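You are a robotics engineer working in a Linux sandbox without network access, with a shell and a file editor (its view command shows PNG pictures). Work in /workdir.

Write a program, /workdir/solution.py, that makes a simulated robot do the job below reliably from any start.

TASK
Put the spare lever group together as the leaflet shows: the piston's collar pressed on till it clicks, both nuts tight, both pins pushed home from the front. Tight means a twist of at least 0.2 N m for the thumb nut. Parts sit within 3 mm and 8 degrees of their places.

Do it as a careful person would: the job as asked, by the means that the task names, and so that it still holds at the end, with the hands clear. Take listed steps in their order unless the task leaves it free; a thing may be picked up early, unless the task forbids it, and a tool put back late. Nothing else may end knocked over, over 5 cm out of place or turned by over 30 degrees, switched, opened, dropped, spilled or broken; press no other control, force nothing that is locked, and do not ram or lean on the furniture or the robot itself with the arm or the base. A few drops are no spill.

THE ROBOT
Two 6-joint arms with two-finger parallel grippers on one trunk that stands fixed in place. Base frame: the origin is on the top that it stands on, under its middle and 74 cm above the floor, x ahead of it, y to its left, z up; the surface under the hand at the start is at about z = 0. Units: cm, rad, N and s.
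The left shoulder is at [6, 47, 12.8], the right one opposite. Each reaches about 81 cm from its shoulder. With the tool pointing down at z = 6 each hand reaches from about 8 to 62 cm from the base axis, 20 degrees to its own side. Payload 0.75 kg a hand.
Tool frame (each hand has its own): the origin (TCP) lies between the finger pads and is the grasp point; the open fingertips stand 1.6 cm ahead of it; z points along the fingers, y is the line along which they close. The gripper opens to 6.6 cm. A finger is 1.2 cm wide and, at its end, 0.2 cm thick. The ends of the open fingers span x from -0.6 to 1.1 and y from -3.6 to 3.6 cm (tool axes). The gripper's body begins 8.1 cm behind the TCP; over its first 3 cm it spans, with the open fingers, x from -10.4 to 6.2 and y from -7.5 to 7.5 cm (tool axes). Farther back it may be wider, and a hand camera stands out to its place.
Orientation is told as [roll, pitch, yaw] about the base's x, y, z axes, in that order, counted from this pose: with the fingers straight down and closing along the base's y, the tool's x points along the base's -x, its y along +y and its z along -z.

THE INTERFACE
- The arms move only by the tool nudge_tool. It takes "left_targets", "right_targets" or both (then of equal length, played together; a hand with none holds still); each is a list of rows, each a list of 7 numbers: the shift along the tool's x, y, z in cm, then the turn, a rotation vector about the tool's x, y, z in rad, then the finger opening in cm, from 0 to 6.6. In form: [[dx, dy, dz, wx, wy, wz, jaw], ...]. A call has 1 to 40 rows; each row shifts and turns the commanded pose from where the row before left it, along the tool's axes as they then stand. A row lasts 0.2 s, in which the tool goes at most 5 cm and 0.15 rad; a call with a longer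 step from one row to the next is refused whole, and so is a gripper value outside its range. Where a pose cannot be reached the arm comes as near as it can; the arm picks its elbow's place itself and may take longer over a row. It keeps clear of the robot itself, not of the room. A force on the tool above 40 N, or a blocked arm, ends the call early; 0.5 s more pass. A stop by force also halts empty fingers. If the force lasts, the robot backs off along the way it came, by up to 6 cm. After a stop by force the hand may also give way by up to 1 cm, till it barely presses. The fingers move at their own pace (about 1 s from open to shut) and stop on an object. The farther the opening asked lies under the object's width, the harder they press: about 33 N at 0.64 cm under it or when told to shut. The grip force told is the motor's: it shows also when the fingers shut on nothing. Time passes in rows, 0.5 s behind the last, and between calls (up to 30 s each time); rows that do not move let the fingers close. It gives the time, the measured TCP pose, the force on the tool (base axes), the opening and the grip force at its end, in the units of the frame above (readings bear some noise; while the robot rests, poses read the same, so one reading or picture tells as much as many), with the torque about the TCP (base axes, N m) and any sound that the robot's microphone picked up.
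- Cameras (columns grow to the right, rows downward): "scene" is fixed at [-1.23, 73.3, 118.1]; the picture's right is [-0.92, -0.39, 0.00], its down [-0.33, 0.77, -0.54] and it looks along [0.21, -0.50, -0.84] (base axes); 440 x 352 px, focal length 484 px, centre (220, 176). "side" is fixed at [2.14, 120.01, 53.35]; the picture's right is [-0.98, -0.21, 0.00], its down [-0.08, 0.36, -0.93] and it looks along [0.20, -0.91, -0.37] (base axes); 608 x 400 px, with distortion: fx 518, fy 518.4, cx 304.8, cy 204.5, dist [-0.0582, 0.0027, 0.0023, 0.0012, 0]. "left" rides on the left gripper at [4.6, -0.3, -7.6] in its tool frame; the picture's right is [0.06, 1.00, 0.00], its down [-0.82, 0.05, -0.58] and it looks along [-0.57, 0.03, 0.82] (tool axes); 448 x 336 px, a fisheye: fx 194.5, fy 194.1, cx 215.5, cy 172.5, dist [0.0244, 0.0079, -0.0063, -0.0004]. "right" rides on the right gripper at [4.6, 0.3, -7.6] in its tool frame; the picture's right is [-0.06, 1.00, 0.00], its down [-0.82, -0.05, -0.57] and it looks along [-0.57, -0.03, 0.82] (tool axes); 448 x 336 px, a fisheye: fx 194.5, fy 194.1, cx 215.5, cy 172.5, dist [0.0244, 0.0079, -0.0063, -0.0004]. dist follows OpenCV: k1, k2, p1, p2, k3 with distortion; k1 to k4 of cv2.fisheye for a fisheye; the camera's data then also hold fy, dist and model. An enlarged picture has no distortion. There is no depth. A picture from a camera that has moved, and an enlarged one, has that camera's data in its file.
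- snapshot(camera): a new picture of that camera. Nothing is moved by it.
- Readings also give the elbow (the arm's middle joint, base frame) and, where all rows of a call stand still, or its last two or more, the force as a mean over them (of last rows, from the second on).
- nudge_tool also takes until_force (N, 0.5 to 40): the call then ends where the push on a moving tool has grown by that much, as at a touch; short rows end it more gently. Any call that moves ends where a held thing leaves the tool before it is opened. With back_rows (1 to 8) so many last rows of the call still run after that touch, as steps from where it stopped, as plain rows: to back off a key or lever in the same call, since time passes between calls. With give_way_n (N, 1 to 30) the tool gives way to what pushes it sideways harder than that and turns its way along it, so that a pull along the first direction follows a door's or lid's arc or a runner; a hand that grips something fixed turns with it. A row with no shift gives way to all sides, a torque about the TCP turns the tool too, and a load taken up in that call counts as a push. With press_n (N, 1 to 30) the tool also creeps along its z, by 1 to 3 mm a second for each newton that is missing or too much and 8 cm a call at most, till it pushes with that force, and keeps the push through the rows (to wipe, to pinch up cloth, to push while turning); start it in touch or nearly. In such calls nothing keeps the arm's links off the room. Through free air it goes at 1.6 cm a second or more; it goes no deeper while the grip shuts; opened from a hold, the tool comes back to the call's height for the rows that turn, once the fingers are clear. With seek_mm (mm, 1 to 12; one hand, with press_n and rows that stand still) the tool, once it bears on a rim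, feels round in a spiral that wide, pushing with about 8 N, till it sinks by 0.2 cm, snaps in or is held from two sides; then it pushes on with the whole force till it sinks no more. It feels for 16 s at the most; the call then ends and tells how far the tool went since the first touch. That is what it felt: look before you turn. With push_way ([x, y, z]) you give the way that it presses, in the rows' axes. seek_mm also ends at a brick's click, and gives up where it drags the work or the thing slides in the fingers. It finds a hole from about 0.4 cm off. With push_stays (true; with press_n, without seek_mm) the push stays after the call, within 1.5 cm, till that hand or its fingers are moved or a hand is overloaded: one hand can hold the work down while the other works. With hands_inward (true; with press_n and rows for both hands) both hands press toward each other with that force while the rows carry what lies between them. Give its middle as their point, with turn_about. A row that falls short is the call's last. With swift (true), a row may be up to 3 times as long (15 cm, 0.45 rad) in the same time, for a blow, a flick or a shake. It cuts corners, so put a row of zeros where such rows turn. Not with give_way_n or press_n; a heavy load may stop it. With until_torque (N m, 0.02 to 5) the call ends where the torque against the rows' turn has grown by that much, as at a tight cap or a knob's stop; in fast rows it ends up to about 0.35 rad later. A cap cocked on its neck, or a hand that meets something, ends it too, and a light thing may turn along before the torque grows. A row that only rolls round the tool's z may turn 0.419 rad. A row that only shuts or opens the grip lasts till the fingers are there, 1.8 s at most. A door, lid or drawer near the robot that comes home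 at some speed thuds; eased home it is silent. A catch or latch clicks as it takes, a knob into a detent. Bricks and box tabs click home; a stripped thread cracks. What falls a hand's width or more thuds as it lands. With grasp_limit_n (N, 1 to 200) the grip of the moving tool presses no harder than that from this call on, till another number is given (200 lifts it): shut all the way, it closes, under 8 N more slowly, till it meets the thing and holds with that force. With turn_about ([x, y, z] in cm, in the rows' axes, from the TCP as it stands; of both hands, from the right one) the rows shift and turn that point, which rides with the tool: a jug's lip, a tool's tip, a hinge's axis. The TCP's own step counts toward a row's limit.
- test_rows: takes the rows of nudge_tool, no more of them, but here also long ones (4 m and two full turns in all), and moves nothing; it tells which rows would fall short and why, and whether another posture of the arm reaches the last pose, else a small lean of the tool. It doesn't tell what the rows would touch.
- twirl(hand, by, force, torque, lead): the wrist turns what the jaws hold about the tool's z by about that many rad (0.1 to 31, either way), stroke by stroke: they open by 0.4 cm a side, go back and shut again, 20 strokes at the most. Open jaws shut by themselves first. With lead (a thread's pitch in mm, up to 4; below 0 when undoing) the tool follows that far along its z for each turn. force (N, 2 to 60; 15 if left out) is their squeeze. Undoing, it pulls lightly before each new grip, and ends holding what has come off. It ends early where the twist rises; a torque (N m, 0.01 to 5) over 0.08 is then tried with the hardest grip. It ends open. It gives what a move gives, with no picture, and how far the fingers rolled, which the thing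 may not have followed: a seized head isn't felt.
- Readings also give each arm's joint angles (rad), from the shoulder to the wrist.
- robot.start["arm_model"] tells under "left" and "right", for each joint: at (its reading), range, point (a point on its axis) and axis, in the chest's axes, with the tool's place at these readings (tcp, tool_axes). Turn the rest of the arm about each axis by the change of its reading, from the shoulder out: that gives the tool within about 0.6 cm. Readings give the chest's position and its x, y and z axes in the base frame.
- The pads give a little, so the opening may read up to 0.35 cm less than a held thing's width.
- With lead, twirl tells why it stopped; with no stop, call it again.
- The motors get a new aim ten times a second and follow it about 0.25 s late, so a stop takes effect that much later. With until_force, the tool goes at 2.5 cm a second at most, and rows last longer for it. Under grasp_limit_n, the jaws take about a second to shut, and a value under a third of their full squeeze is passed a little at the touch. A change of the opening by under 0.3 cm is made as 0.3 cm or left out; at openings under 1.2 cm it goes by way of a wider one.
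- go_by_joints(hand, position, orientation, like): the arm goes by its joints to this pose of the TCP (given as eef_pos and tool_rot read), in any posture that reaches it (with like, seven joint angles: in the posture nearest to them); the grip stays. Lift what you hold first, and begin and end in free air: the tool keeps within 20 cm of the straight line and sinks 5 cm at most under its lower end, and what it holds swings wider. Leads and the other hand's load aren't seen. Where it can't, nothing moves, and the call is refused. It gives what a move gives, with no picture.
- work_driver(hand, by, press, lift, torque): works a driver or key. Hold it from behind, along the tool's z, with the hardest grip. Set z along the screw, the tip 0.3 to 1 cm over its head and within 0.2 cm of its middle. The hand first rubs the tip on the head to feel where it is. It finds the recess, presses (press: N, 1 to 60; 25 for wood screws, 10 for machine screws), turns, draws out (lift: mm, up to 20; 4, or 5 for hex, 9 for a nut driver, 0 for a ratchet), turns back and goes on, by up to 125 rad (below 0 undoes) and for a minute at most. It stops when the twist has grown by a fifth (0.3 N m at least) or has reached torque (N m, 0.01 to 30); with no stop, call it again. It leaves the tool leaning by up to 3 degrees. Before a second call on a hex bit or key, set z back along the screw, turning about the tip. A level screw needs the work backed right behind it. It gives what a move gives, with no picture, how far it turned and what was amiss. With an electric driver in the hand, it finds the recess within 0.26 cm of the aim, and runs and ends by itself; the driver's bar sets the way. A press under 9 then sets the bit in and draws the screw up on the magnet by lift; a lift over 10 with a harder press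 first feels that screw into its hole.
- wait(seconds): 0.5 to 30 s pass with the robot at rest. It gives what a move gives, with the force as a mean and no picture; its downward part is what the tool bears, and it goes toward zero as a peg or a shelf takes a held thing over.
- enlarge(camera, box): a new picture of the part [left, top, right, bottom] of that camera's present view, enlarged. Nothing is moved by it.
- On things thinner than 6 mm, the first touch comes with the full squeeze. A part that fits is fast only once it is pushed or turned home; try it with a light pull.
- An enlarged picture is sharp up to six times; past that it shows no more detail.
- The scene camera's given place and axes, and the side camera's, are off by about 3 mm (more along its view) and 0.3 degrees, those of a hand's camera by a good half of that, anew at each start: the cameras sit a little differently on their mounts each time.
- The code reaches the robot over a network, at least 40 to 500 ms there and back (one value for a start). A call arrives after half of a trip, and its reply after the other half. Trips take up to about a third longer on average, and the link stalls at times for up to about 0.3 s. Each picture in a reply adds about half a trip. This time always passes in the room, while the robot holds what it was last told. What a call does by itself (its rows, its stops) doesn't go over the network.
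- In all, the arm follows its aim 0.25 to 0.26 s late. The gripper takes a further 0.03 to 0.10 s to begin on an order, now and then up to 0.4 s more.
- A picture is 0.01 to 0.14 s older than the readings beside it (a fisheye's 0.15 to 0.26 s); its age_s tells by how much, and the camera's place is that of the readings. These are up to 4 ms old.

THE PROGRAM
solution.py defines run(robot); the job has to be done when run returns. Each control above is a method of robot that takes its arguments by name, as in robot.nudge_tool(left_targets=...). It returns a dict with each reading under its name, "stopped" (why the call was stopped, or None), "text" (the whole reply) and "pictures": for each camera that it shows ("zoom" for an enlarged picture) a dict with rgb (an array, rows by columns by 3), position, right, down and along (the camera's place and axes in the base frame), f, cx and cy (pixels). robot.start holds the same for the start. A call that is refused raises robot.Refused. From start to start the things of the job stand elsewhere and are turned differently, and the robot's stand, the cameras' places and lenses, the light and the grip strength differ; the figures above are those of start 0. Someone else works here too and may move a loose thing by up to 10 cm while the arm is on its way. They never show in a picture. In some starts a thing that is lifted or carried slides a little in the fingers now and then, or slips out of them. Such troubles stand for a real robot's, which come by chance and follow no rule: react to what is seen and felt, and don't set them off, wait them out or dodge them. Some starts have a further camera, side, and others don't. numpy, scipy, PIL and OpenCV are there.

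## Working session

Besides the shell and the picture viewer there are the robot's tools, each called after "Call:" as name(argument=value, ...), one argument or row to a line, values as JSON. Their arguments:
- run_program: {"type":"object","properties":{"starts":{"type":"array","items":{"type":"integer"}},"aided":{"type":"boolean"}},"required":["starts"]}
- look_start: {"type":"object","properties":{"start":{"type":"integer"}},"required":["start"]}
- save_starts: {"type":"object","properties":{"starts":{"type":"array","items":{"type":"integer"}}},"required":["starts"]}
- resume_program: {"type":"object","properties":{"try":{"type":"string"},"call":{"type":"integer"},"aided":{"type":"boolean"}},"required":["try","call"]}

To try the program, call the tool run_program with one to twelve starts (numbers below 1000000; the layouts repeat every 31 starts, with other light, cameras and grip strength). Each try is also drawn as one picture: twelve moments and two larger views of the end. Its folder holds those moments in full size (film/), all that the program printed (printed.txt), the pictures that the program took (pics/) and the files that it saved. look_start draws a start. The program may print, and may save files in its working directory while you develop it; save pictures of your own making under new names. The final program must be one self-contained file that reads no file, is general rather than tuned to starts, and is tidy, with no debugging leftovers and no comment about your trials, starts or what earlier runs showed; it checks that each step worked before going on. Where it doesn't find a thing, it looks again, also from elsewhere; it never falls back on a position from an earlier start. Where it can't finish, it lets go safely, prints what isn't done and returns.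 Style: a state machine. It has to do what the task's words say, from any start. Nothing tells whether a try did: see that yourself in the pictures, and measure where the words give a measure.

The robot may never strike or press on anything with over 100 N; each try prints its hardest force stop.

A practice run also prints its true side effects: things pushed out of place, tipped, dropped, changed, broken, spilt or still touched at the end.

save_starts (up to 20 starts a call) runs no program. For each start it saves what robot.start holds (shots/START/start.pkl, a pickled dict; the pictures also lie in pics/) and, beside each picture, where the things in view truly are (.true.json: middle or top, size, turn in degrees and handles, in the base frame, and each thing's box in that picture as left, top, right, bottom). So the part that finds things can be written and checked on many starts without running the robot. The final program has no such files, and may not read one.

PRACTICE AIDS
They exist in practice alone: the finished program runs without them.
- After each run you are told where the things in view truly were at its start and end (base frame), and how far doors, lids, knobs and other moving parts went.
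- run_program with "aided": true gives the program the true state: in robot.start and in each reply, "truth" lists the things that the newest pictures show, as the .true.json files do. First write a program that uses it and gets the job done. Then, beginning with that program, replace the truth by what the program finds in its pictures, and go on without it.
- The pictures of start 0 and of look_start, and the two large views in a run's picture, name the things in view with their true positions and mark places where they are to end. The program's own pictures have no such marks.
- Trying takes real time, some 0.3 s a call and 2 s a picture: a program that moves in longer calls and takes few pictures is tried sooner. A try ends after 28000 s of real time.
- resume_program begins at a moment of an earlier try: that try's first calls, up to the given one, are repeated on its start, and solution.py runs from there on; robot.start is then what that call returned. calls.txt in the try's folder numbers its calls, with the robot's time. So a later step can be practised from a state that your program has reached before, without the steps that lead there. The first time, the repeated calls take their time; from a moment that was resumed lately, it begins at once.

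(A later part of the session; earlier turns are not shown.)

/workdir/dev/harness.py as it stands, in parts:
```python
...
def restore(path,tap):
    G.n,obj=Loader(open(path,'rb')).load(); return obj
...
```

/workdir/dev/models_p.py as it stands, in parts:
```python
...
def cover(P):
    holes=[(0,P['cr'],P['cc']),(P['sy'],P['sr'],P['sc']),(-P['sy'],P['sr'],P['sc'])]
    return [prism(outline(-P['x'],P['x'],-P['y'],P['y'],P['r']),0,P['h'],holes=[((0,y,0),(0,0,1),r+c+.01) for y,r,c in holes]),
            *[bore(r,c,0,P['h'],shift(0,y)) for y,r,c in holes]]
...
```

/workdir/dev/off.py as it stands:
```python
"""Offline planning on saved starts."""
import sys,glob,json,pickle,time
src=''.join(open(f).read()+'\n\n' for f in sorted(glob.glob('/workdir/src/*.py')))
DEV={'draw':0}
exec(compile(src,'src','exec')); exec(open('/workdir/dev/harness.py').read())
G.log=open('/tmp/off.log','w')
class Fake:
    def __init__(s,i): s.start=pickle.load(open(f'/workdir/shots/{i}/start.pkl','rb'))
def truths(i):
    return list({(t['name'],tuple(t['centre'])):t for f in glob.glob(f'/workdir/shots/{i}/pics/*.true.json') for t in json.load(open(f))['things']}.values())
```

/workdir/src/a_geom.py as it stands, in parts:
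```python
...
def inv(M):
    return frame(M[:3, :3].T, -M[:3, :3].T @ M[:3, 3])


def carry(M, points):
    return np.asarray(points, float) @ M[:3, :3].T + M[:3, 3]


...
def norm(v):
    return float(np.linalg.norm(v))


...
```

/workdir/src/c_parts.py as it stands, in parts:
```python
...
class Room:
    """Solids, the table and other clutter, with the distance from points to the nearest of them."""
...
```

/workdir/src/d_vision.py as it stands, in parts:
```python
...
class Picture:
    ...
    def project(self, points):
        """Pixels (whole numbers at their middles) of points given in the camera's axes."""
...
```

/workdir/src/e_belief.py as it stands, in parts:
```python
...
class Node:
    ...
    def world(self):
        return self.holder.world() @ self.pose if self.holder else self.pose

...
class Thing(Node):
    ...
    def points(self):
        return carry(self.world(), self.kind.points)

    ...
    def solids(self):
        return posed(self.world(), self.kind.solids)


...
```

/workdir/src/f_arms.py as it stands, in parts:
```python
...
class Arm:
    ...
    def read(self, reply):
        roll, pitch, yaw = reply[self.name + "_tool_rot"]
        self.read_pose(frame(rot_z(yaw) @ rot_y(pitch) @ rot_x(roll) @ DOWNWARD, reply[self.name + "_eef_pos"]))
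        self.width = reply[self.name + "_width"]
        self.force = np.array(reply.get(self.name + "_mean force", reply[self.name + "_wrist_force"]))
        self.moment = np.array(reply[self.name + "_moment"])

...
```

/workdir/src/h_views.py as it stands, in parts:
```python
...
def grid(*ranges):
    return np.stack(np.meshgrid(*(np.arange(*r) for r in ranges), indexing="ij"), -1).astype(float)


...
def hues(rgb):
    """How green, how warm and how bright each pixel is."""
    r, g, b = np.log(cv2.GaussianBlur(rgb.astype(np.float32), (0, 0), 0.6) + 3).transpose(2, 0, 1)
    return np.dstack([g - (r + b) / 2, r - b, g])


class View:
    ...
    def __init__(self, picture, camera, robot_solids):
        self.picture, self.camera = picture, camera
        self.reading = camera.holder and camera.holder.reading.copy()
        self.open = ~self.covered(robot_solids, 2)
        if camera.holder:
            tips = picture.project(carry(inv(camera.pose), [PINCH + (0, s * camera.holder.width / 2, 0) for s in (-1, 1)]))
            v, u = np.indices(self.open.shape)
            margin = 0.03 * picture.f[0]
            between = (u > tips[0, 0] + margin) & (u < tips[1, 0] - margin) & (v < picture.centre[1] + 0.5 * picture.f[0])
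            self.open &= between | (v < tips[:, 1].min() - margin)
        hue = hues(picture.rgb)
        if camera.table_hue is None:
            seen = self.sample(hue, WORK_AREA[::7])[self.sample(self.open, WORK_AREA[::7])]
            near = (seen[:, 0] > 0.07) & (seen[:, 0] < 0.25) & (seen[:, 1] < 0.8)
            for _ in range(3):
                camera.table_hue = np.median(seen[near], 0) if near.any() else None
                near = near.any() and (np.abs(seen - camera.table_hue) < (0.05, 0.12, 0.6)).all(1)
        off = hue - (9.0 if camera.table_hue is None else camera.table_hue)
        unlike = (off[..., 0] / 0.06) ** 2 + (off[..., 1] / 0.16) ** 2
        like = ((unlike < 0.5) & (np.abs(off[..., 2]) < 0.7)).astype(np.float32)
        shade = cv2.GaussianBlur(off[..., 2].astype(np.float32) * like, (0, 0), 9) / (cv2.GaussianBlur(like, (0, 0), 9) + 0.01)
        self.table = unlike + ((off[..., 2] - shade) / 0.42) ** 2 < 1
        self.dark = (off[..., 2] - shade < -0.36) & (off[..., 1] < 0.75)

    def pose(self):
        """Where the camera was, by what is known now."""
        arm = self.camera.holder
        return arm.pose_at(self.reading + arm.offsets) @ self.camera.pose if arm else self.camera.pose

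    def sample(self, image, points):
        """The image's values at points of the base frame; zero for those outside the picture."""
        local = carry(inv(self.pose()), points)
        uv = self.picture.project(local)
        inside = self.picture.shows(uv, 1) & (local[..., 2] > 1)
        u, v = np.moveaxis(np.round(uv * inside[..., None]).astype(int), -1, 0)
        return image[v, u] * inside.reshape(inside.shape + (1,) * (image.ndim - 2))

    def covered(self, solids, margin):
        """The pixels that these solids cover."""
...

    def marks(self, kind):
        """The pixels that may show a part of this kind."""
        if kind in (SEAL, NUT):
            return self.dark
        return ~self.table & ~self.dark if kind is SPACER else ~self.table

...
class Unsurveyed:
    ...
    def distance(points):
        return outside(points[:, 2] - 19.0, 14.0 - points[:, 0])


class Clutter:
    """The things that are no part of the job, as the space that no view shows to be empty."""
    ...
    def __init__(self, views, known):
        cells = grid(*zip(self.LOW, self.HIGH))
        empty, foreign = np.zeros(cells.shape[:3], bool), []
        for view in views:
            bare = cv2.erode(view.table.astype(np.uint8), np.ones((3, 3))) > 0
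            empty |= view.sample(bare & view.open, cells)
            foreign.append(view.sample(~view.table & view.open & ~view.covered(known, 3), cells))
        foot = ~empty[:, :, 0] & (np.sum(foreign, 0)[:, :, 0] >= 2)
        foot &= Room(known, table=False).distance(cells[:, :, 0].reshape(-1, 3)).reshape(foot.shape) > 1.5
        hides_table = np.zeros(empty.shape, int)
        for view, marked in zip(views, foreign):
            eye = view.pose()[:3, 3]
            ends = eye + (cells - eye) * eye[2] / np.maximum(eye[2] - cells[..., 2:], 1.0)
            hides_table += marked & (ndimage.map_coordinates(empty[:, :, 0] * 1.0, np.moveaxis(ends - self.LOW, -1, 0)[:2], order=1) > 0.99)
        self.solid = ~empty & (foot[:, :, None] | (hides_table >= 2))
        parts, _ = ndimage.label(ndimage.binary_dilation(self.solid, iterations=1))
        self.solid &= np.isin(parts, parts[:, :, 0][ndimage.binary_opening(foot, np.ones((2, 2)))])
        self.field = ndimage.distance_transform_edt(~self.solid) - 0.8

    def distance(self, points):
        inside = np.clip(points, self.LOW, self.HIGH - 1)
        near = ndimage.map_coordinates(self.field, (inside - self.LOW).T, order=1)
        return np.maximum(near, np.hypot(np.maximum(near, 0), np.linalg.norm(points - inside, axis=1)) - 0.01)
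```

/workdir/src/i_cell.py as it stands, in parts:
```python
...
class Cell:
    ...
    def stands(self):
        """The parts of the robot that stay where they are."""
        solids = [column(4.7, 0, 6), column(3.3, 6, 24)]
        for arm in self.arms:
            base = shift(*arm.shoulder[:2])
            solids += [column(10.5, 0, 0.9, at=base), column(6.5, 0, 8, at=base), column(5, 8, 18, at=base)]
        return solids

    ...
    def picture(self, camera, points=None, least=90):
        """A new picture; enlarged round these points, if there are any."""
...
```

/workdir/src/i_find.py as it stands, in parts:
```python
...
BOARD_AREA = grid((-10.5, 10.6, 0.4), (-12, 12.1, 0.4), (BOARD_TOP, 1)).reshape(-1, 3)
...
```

```bash
cd /workdir; grep -h "rate.*thumb" runs/040_start12/log.txt | head -12; grep -h "see thumb" runs/040_start12/log.txt | head -5; grep -h "rate.*thumb" runs/040_start19/log.txt | head -6; echo; for s in 25 17 12 26 19 4; do grep -h "rate" runs/040_start$s/log.txt | grep -v thumb | awk '{printf "%s:%s:%s ", $4,$5,$(NF-2)}'; echo; done | cut -c1-700
cat > dev/s6.py <<'E'
exec(open('/workdir/dev/off.py').read())
ims=[]
for d in sys.argv[1:]:
    cell,views=restore(f'/workdir/runs/{d}/ck_s.pkl',None); t0=time.time()
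    cl=Clutter(views,cell.stands()+cell.solids()); print(time.time()-t0,len(views))
    h=(cl.solid*(np.arange(cl.solid.shape[2])+1)).max(2); low=np.where(cl.solid.any(2),cl.solid.argmax(2),0)
    im=cv2.applyColorMap((h*8.5).astype(np.uint8),cv2.COLORMAP_JET); im[h==0]=255; im[(low>2)&(np.indices(h.shape).sum(0)%2==0)]=0
    im=cv2.resize(im,None,fx=5,fy=5,interpolation=cv2.INTER_NEAREST)
    for t in cell.things:
        if t.found:
            for p in (t.points()[::3,:2]-cl.LOW[:2]+.5)*5: cv2.circle(im,(int(p[1]),int(p[0])),1,(90,90,90),-1)
    ims.append(im[::-1,::-1])
cv2.imwrite('/tmp/m.png',np.vstack([np.hstack(ims[i:i+2]) for i in range(0,len(ims),2)]))
E
python3 dev/s6.py 040_start{25,17,12,26,19,4}
```

```text
  23   23.0        rate scene thumb nut [27.33 46.15] 0.14 edges 0.22
  24   23.0        rate scene thumb nut [ 40.27 -26.87] 0.13 edges 0.31
  25   23.0        rate scene thumb nut [27.33 46.15] 0.15 edges 0.23
  26   23.0        rate scene thumb nut [ 40.27 -26.87] 0.13 edges 0.31
  34   23.0        rate scene thumb nut [ 39.45 -27.99] 0.13 edges 0.30
  35   23.0        rate scene thumb nut [ 40.27 -26.8 ] 0.13 edges 0.29
  45   43.8        rate scene thumb nut [27.23 46.04] 0.15 edges 0.22
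  47   43.8        rate scene thumb nut [27.23 46.04] 0.16 edges 0.24
  48   43.8        rate scene thumb nut [ 39.34 -28.  ] 0.08 edges 0.25
  61   53.8        rate scene thumb nut [27.18 45.79] 0.15 edges 0.22
  62   53.8        rate scene thumb nut [ 39.37 -28.07] 0.13 edges 0.31
  63   53.8        rate scene thumb nut [27.18 45.79] 0.15 edges 0.22
  70   62.3        rate right thumb nut [ 24.56 -32.96] 0.76 edges 0.88
  70   62.3        rate right thumb nut [ 27.52 -38.18] 0.45 edges 0.85
  70   62.3        rate right thumb nut [ 35.33 -33.3 ] 0.21 edges 0.30
  71   62.3        rate right thumb nut [ 24.53 -32.8 ] 0.64 edges 0.74
  77   67.8        rate right thumb nut [ 27.47 -38.06] 0.66 edges 0.84
  78   67.8        rate right thumb nut [ 27.49 -37.92] 0.00 edges 0.00

scene:group:0.59 scene:parts:0.62 scene:liner:0.71 scene:piston:0.05 scene:seal:0.00 scene:spacer:0.08 scene:collar:0.10 scene:seal:0.70 scene:liner:0.02 scene:piston:0.12 scene:spacer:0.02 scene:collar:0.13 scene:seal:0.71 scene:liner:0.03 scene:piston:0.13 scene:spacer:0.00 scene:collar:0.19 scene:collar:0.64 scene:liner:0.03 scene:piston:0.09 scene:seal:0.00 scene:spacer:0.25 scene:spacer:0.70 scene:liner:0.03 scene:piston:0.08 scene:seal:0.02 scene:collar:0.16 left:piston:0.70 left:liner:0.02 left:seal:0.00 left:spacer:0.15 left:collar:0.29 
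scene:group:0.69 scene:parts:0.59 scene:liner:0.77 scene:piston:0.07 scene:seal:0.00 scene:spacer:0.06 scene:collar:0.08 scene:seal:0.75 scene:liner:0.03 scene:piston:0.10 scene:spacer:0.00 scene:collar:0.15 scene:collar:0.22 scene:spacer:0.68 scene:liner:0.03 scene:piston:0.07 scene:seal:0.03 scene:collar:0.15 side:seal:0.67 side:liner:0.03 side:piston:0.18 side:spacer:0.02 side:collar:0.15 left:collar:0.60 left:liner:0.04 left:piston:0.10 left:seal:0.00 left:spacer:0.18 left:piston:0.55 left:liner:0.03 left:seal:0.01 left:spacer:0.18 left:collar:0.12 
scene:group:0.69 scene:parts:0.61 scene:piston:0.51 scene:liner:0.03 scene:seal:0.01 scene:spacer:0.20 scene:collar:0.15 scene:seal:0.71 scene:liner:0.02 scene:piston:0.10 scene:spacer:0.00 scene:collar:0.16 scene:seal:0.72 scene:liner:0.05 scene:piston:0.10 scene:spacer:0.00 scene:collar:0.15 scene:collar:0.70 scene:liner:0.02 scene:piston:0.06 scene:seal:0.04 scene:spacer:0.21 scene:spacer:0.73 scene:liner:0.02 scene:piston:0.08 scene:seal:0.04 scene:collar:0.15 side:liner:0.52 side:piston:0.07 side:seal:0.06 side:spacer:0.05 side:collar:0.06 
scene:group:0.59 scene:parts:0.31 scene:seal:0.75 scene:liner:0.02 scene:piston:0.14 scene:spacer:0.02 scene:collar:0.11 scene:seal:0.74 scene:liner:0.03 scene:piston:0.16 scene:spacer:0.02 scene:collar:0.12 scene:collar:0.64 scene:liner:0.01 scene:piston:0.09 scene:seal:0.00 scene:spacer:0.16 side:parts:0.58 side:liner:0.69 side:piston:0.05 side:seal:0.00 side:spacer:0.05 side:collar:0.06 side:spacer:0.67 side:liner:0.02 side:piston:0.07 side:seal:0.01 side:collar:0.15 left:piston:0.59 left:liner:0.03 left:seal:0.00 left:spacer:0.18 left:collar:0.25 
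scene:parts:0.61 scene:seal:0.73 scene:liner:0.03 scene:piston:0.14 scene:spacer:0.00 scene:collar:0.14 scene:seal:0.73 scene:liner:0.02 scene:piston:0.11 scene:spacer:0.00 scene:collar:0.16 scene:collar:0.65 scene:liner:0.03 scene:piston:0.10 scene:seal:0.00 scene:spacer:0.26 scene:spacer:0.61 scene:liner:0.03 scene:piston:0.08 scene:seal:0.05 scene:collar:0.20 side:group:0.62 side:liner:0.37 side:liner:0.37 side:piston:0.47 side:liner:0.07 side:seal:0.01 side:spacer:0.25 side:collar:0.15 left:liner:0.55 left:piston:0.08 left:seal:0.05 left:spacer:0.02 left:collar:0.06 
scene:group:0.67 scene:parts:0.64 scene:seal:0.75 scene:liner:0.03 scene:piston:0.14 scene:spacer:0.00 scene:collar:0.17 scene:seal:0.72 scene:liner:0.02 scene:piston:0.12 scene:spacer:0.00 scene:collar:0.13 scene:collar:0.73 scene:liner:0.02 scene:piston:0.07 scene:seal:0.01 scene:spacer:0.19 scene:spacer:0.68 scene:liner:0.03 scene:piston:0.10 scene:seal:0.04 scene:collar:0.19 side:liner:0.38 side:liner:0.38 left:liner:0.71 left:piston:0.07 left:seal:0.00 left:spacer:0.07 left:collar:0.08 left:piston:0.43 left:liner:0.03 left:seal:0.00 left:spacer:0.17 left:collar:0.21 
1.9893798828125 20
1.889575719833374 20
1.6571545600891113 20
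1.9308252334594727 20
1.8452422618865967 20
1.6769001483917236 20
```

View /tmp/m.png

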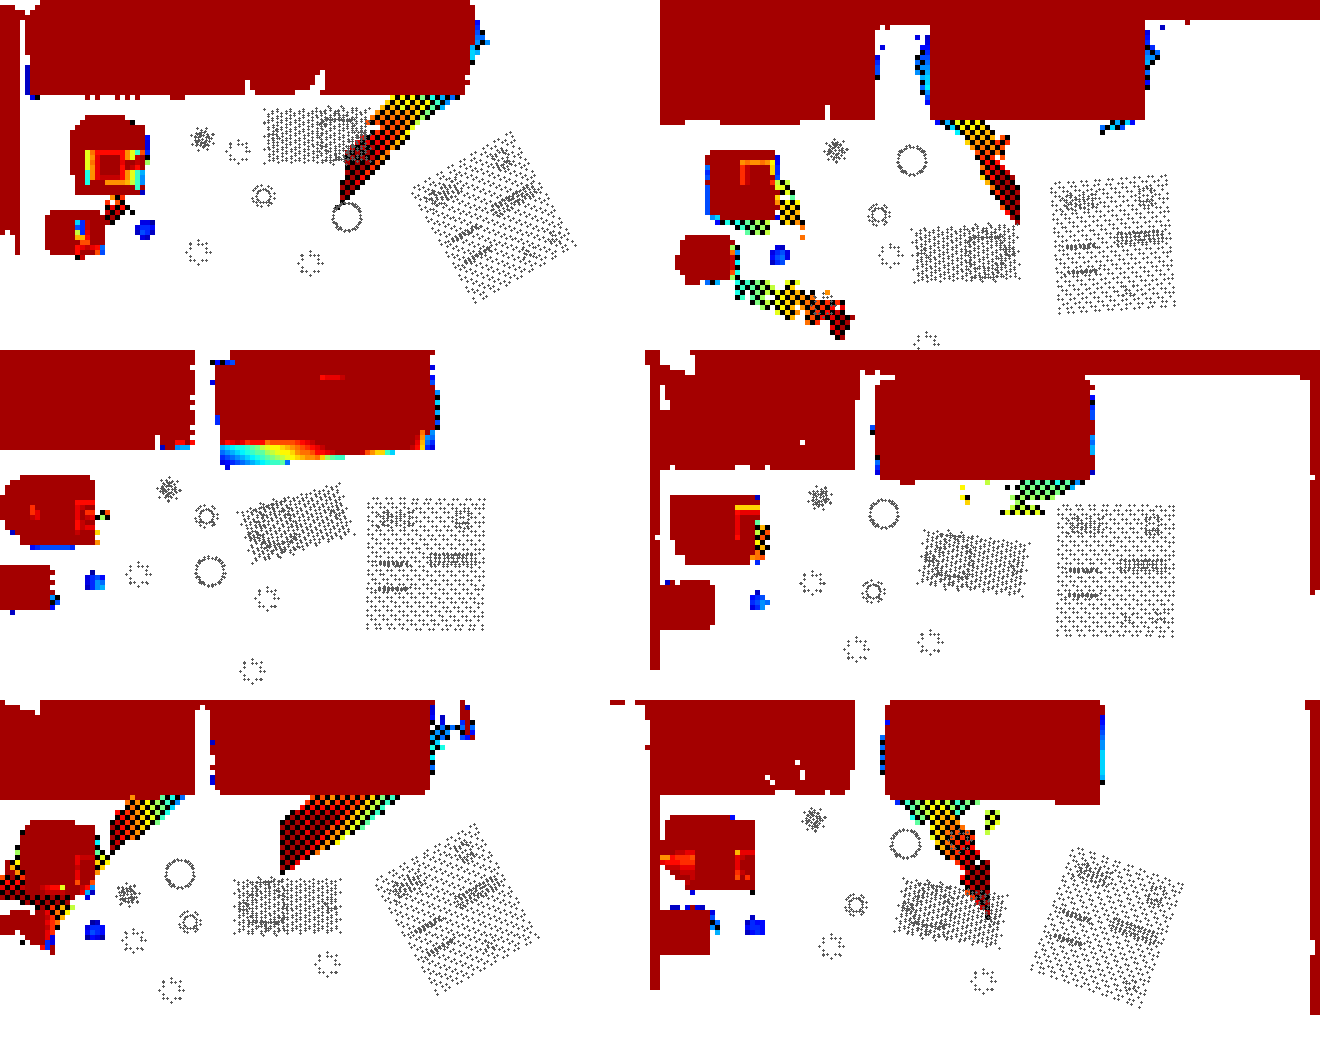

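```bash
cd /workdir; python3 - <<'E'
p='src/h_views.py'; s=open(p).read()
old=s[s.index("        cells = grid(*zip(self.LOW"):s.index("    def distance(self, points):\n        inside")]
new='''        cells = grid(*zip(self.LOW, self.HIGH))
        empty = np.zeros(cells.shape[:3], bool)
        for view in views:
            bare = ndimage.distance_transform_edt(view.table & view.open) / view.picture.f[0]
            empty |= view.sample(bare, cells) * np.linalg.norm(cells - view.pose()[:3, 3], axis=-1) > 0.6
        foreign = [~view.table & view.open & ~view.covered(known, 3) for view in views]
        foot = ~empty[:, :, 0] & (sum(v.sample(f, cells[:, :, 0]) * 1 for v, f in zip(views, foreign)) >= 2)
        foot &= Room(known, table=False).distance(cells[:, :, 0].reshape(-1, 3)).reshape(foot.shape) > 2.0
        standing = ndimage.binary_opening(foot, np.ones((2, 2)))[:, :, None] & (np.cumsum(empty, 2) == 0)
        votes = np.zeros(empty.shape, int)
        for view, marked in zip(views, foreign):
            if view.camera.holder:
                votes += view.sample(marked & ~view.dotted(cells[standing & ~ndimage.binary_erosion(standing)], 1.0), cells)
        self.solid = standing | ~empty & (votes >= 2)
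        parts, _ = ndimage.label(ndimage.binary_dilation(self.solid, iterations=2))
        self.solid &= np.isin(parts, parts[standing])
        self.field = ndimage.distance_transform_edt(~self.solid) - 0.5

'''
s=s.replace(old,new)
s=s.replace('''    def marks(self''','''    def dotted(self, points, radius):
        """The pixels that balls round these points cover."""
        image, points = np.zeros(self.open.shape, np.uint8), carry(inv(self.pose()), points)
        points = points[points[:, 2] > 2]
        for (u, v), far in zip(self.picture.project(points), np.linalg.norm(points, axis=1)):
            cv2.circle(image, (int(u), int(v)), int(radius * self.picture.f[0] / far + 1), 1, -1)
        return image > 0

    def marks(self''',1)
open(p,'w').write(s)
E
python3 dev/s6.py 040_start{25,17,12,26,19,4}; cat > dev/s7.py <<'E'
exec(open('/workdir/dev/off.py').read())
for d in sys.argv[1:]:
    cell,views=restore(f'/workdir/runs/{d}/ck_s.pkl',None); T=[t for t in truths(int(d.split('start')[1])%31) if t['name']=='thumb nut']
    board=cell.things[1]
    for v in views:
        if v.camera.name=='left': continue
        h=hues(v.picture.rgb)-v.camera.table_hue
        P=np.array([t['centre'] for t in T])+(0,0,.8); W=carry(board.world(),BOARD_AREA)
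        if v.sample(v.open,P).all() and np.random.rand()<.5: print(d,v.camera.name,*v.sample(h,P),'wood',*np.percentile(v.sample(h,W)[v.sample(v.open,W)],(15,50),axis=0))
E
python3 dev/s7.py 040_start{17,12,19,4} | head -24; grep -A6 " 70   62.3.*rate right thumb" runs/040_start19/log.txt | tail -7
```

```text
2.2566747665405273 20
2.147040843963623 20
2.1765153408050537 20
2.2326409816741943 20
2.135361433029175 20
2.0981698036193848 20
040_start17 scene [-0.18 -0.01 -0.29] [-0.16  0.01 -0.27] wood [-0.13  0.57 -0.44] [-0.1   0.64  0.03]
040_start12 scene [-0.16 -0.03 -0.35] [-0.16 -0.03 -0.28] wood [-0.13  0.52 -0.44] [-0.1   0.58 -0.02]
040_start12 scene [-0.17 -0.03 -0.35] [-0.17 -0.03 -0.3 ] wood [-0.13  0.52 -0.44] [-0.1   0.58 -0.02]
040_start12 scene [-0.16 -0.03 -0.36] [-0.16 -0.03 -0.29] wood [-0.13  0.5  -0.57] [-0.11  0.56 -0.05]
040_start12 right [-0.16 -0.01 -0.42] [-0.16 -0.   -0.53] wood [-0.11  0.54 -0.51] [-0.09  0.61 -0.09]
040_start12 right [-0.18 -0.02 -0.4 ] [-0.16 -0.01 -0.47] wood [-0.12  0.51 -0.41] [-0.09  0.59 -0.03]
040_start19 scene [-0.17  0.24 -0.8 ] [-0.12  0.13 -0.77] wood [-0.11  0.64 -0.48] [-0.09  0.72 -0.07]
040_start19 scene [-0.15  0.23 -0.82] [-0.14  0.16 -0.92] wood [-0.11  0.65 -0.54] [-0.09  0.74 -0.13]
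040_start19 scene [-0.17  0.23 -0.79] [-0.14  0.13 -0.82] wood [-0.11  0.65 -0.51] [-0.09  0.73 -0.09]
040_start4 scene [-0.13  0.   -0.3 ] [-0.16  0.   -0.32] wood [-0.13  0.58 -0.48] [-0.1   0.65  0.03]
040_start4 scene [-0.16 -0.02 -0.39] [-0.16  0.01 -0.32] wood [-0.13  0.59 -0.53] [-0.11  0.65 -0.02]
040_start4 scene [-0.18 -0.01 -0.36] [-0.17 -0.02 -0.38] wood [-0.14  0.58 -0.53] [-0.11  0.65 -0.02]
040_start4 scene [-0.18  0.01 -0.39] [-0.18 -0.02 -0.36] wood [-0.14  0.59 -0.53] [-0.1   0.65 -0.01]
040_start4 right [-0.18 -0.03 -0.24] [-0.18  0.01 -0.41] wood [-0.13  0.55 -0.48] [-0.09  0.62 -0.01]
040_start4 right [-0.17 -0.03 -0.35] [-0.17 -0.03 -0.42] wood [-0.14  0.43 -0.28] [-0.11  0.58  0.03]
  70   62.3        rate right thumb nut [ 35.33 -33.3 ] 0.21 edges 0.30
  71   62.3        rate right thumb nut [ 24.53 -32.8 ] 0.64 edges 0.74
  71   62.3       see thumb nut OK score 0.71 n 83 chi 0.8 off [ 0.09  0.03 -0.02] [0.3 0.5 0.3] sd 5.00  cpu 0.0
  71   62.3     -> True
  71   62.3   search_with(scene)
  72   62.3    spot(scene,thumb nut)
  72   62.3     -> False
```

View /tmp/m.png

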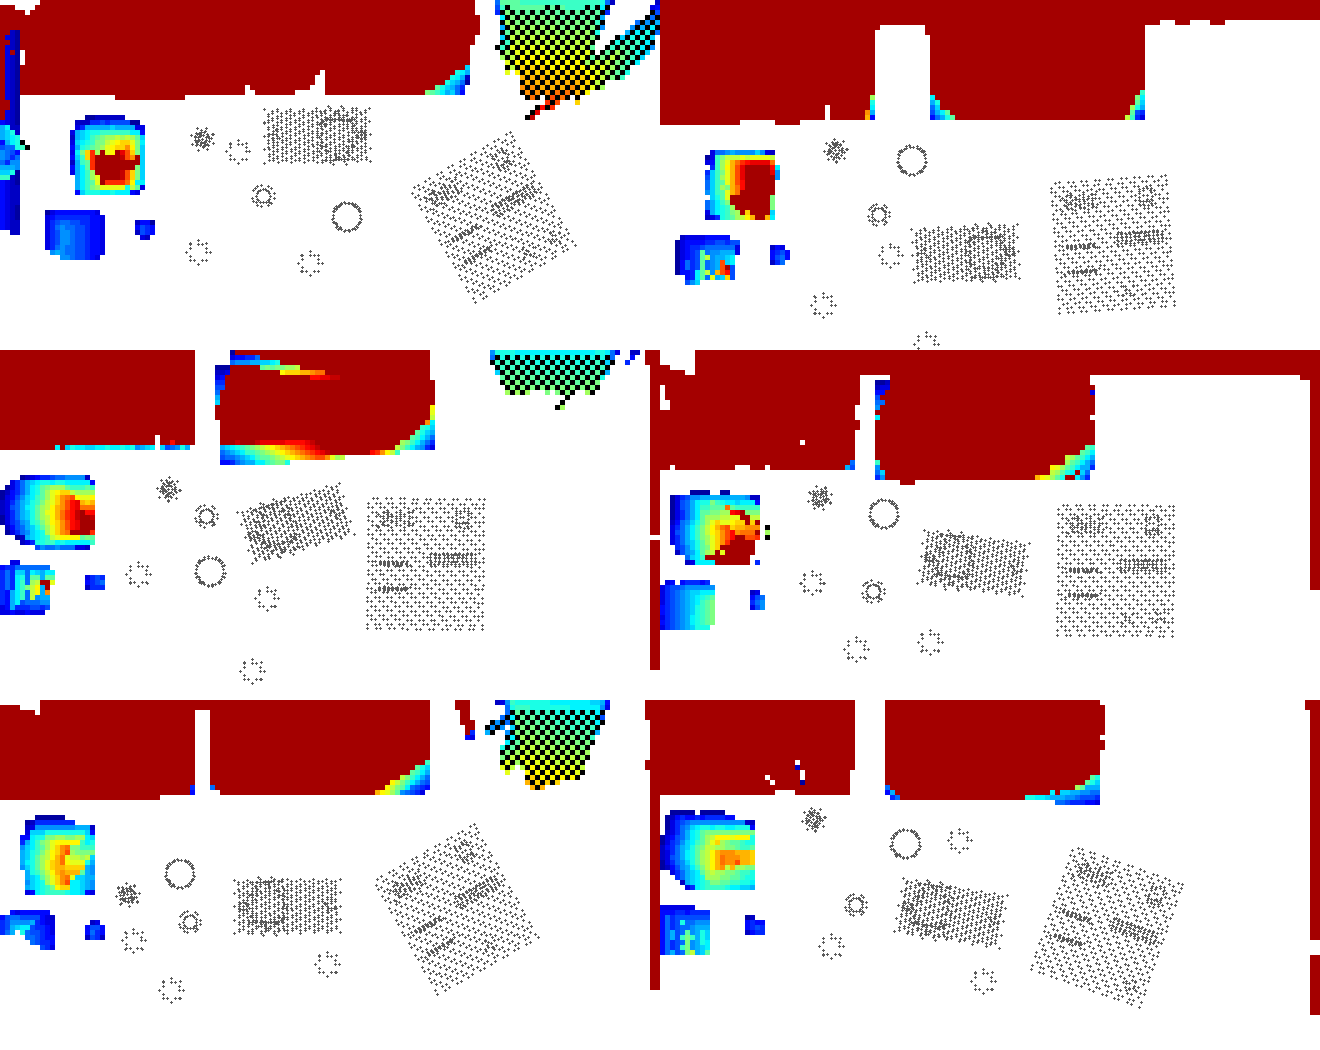

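```bash
cd /workdir; python3 - <<'E'
p='src/h_views.py'; s=open(p).read()
old=s[s.index("        foreign = [~view.table"):s.index("        self.field =")]
new='''        foreign = sum(view.sample(~view.table & view.open & ~view.covered(known, 3), cells[:, :, 0]) * 1 for view in views)
        apart = Room(known, table=False).distance(cells[:, :, 0].reshape(-1, 3)).reshape(foreign.shape) > 2.0
        foot = ndimage.binary_opening(~empty[:, :, 0] & (foreign >= 2) & apart, np.ones((2, 2)))
        standing = foot[:, :, None] & (np.cumsum(empty, 2) == 0)
        walls = ndimage.binary_dilation(ndimage.binary_erosion(foot, np.ones((17, 17)), border_value=1), np.ones((23, 23)))
        towers = ndimage.binary_opening(standing[:, :, 9] & ~walls, np.ones((4, 4)))
        overhang = (ndimage.distance_transform_edt(~towers) < 5.5) & towers.any()
        self.solid = standing | ~empty & overhang[:, :, None] & (cells[..., 2] > 8) & (cells[..., 2] < 21)
'''
s=s.replace(old,new)
old=s[s.index("    def dotted(self"):s.index("    def marks(self")]
s=s.replace(old,'')
s=s.replace('''        self.dark = (off[..., 2] - shade < -0.36) & (off[..., 1] < 0.75)
''','''        self.dark = ~self.table & (off[..., 2] - shade < -0.1) & (off[..., 1] < 0.3 - 0.15 * np.minimum(off[..., 2], 0))
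''')
open(p,'w').write(s)
E
python3 dev/s6.py 040_start{25,17,12,26,19,4} >/dev/null
```

```text
(no output)
```

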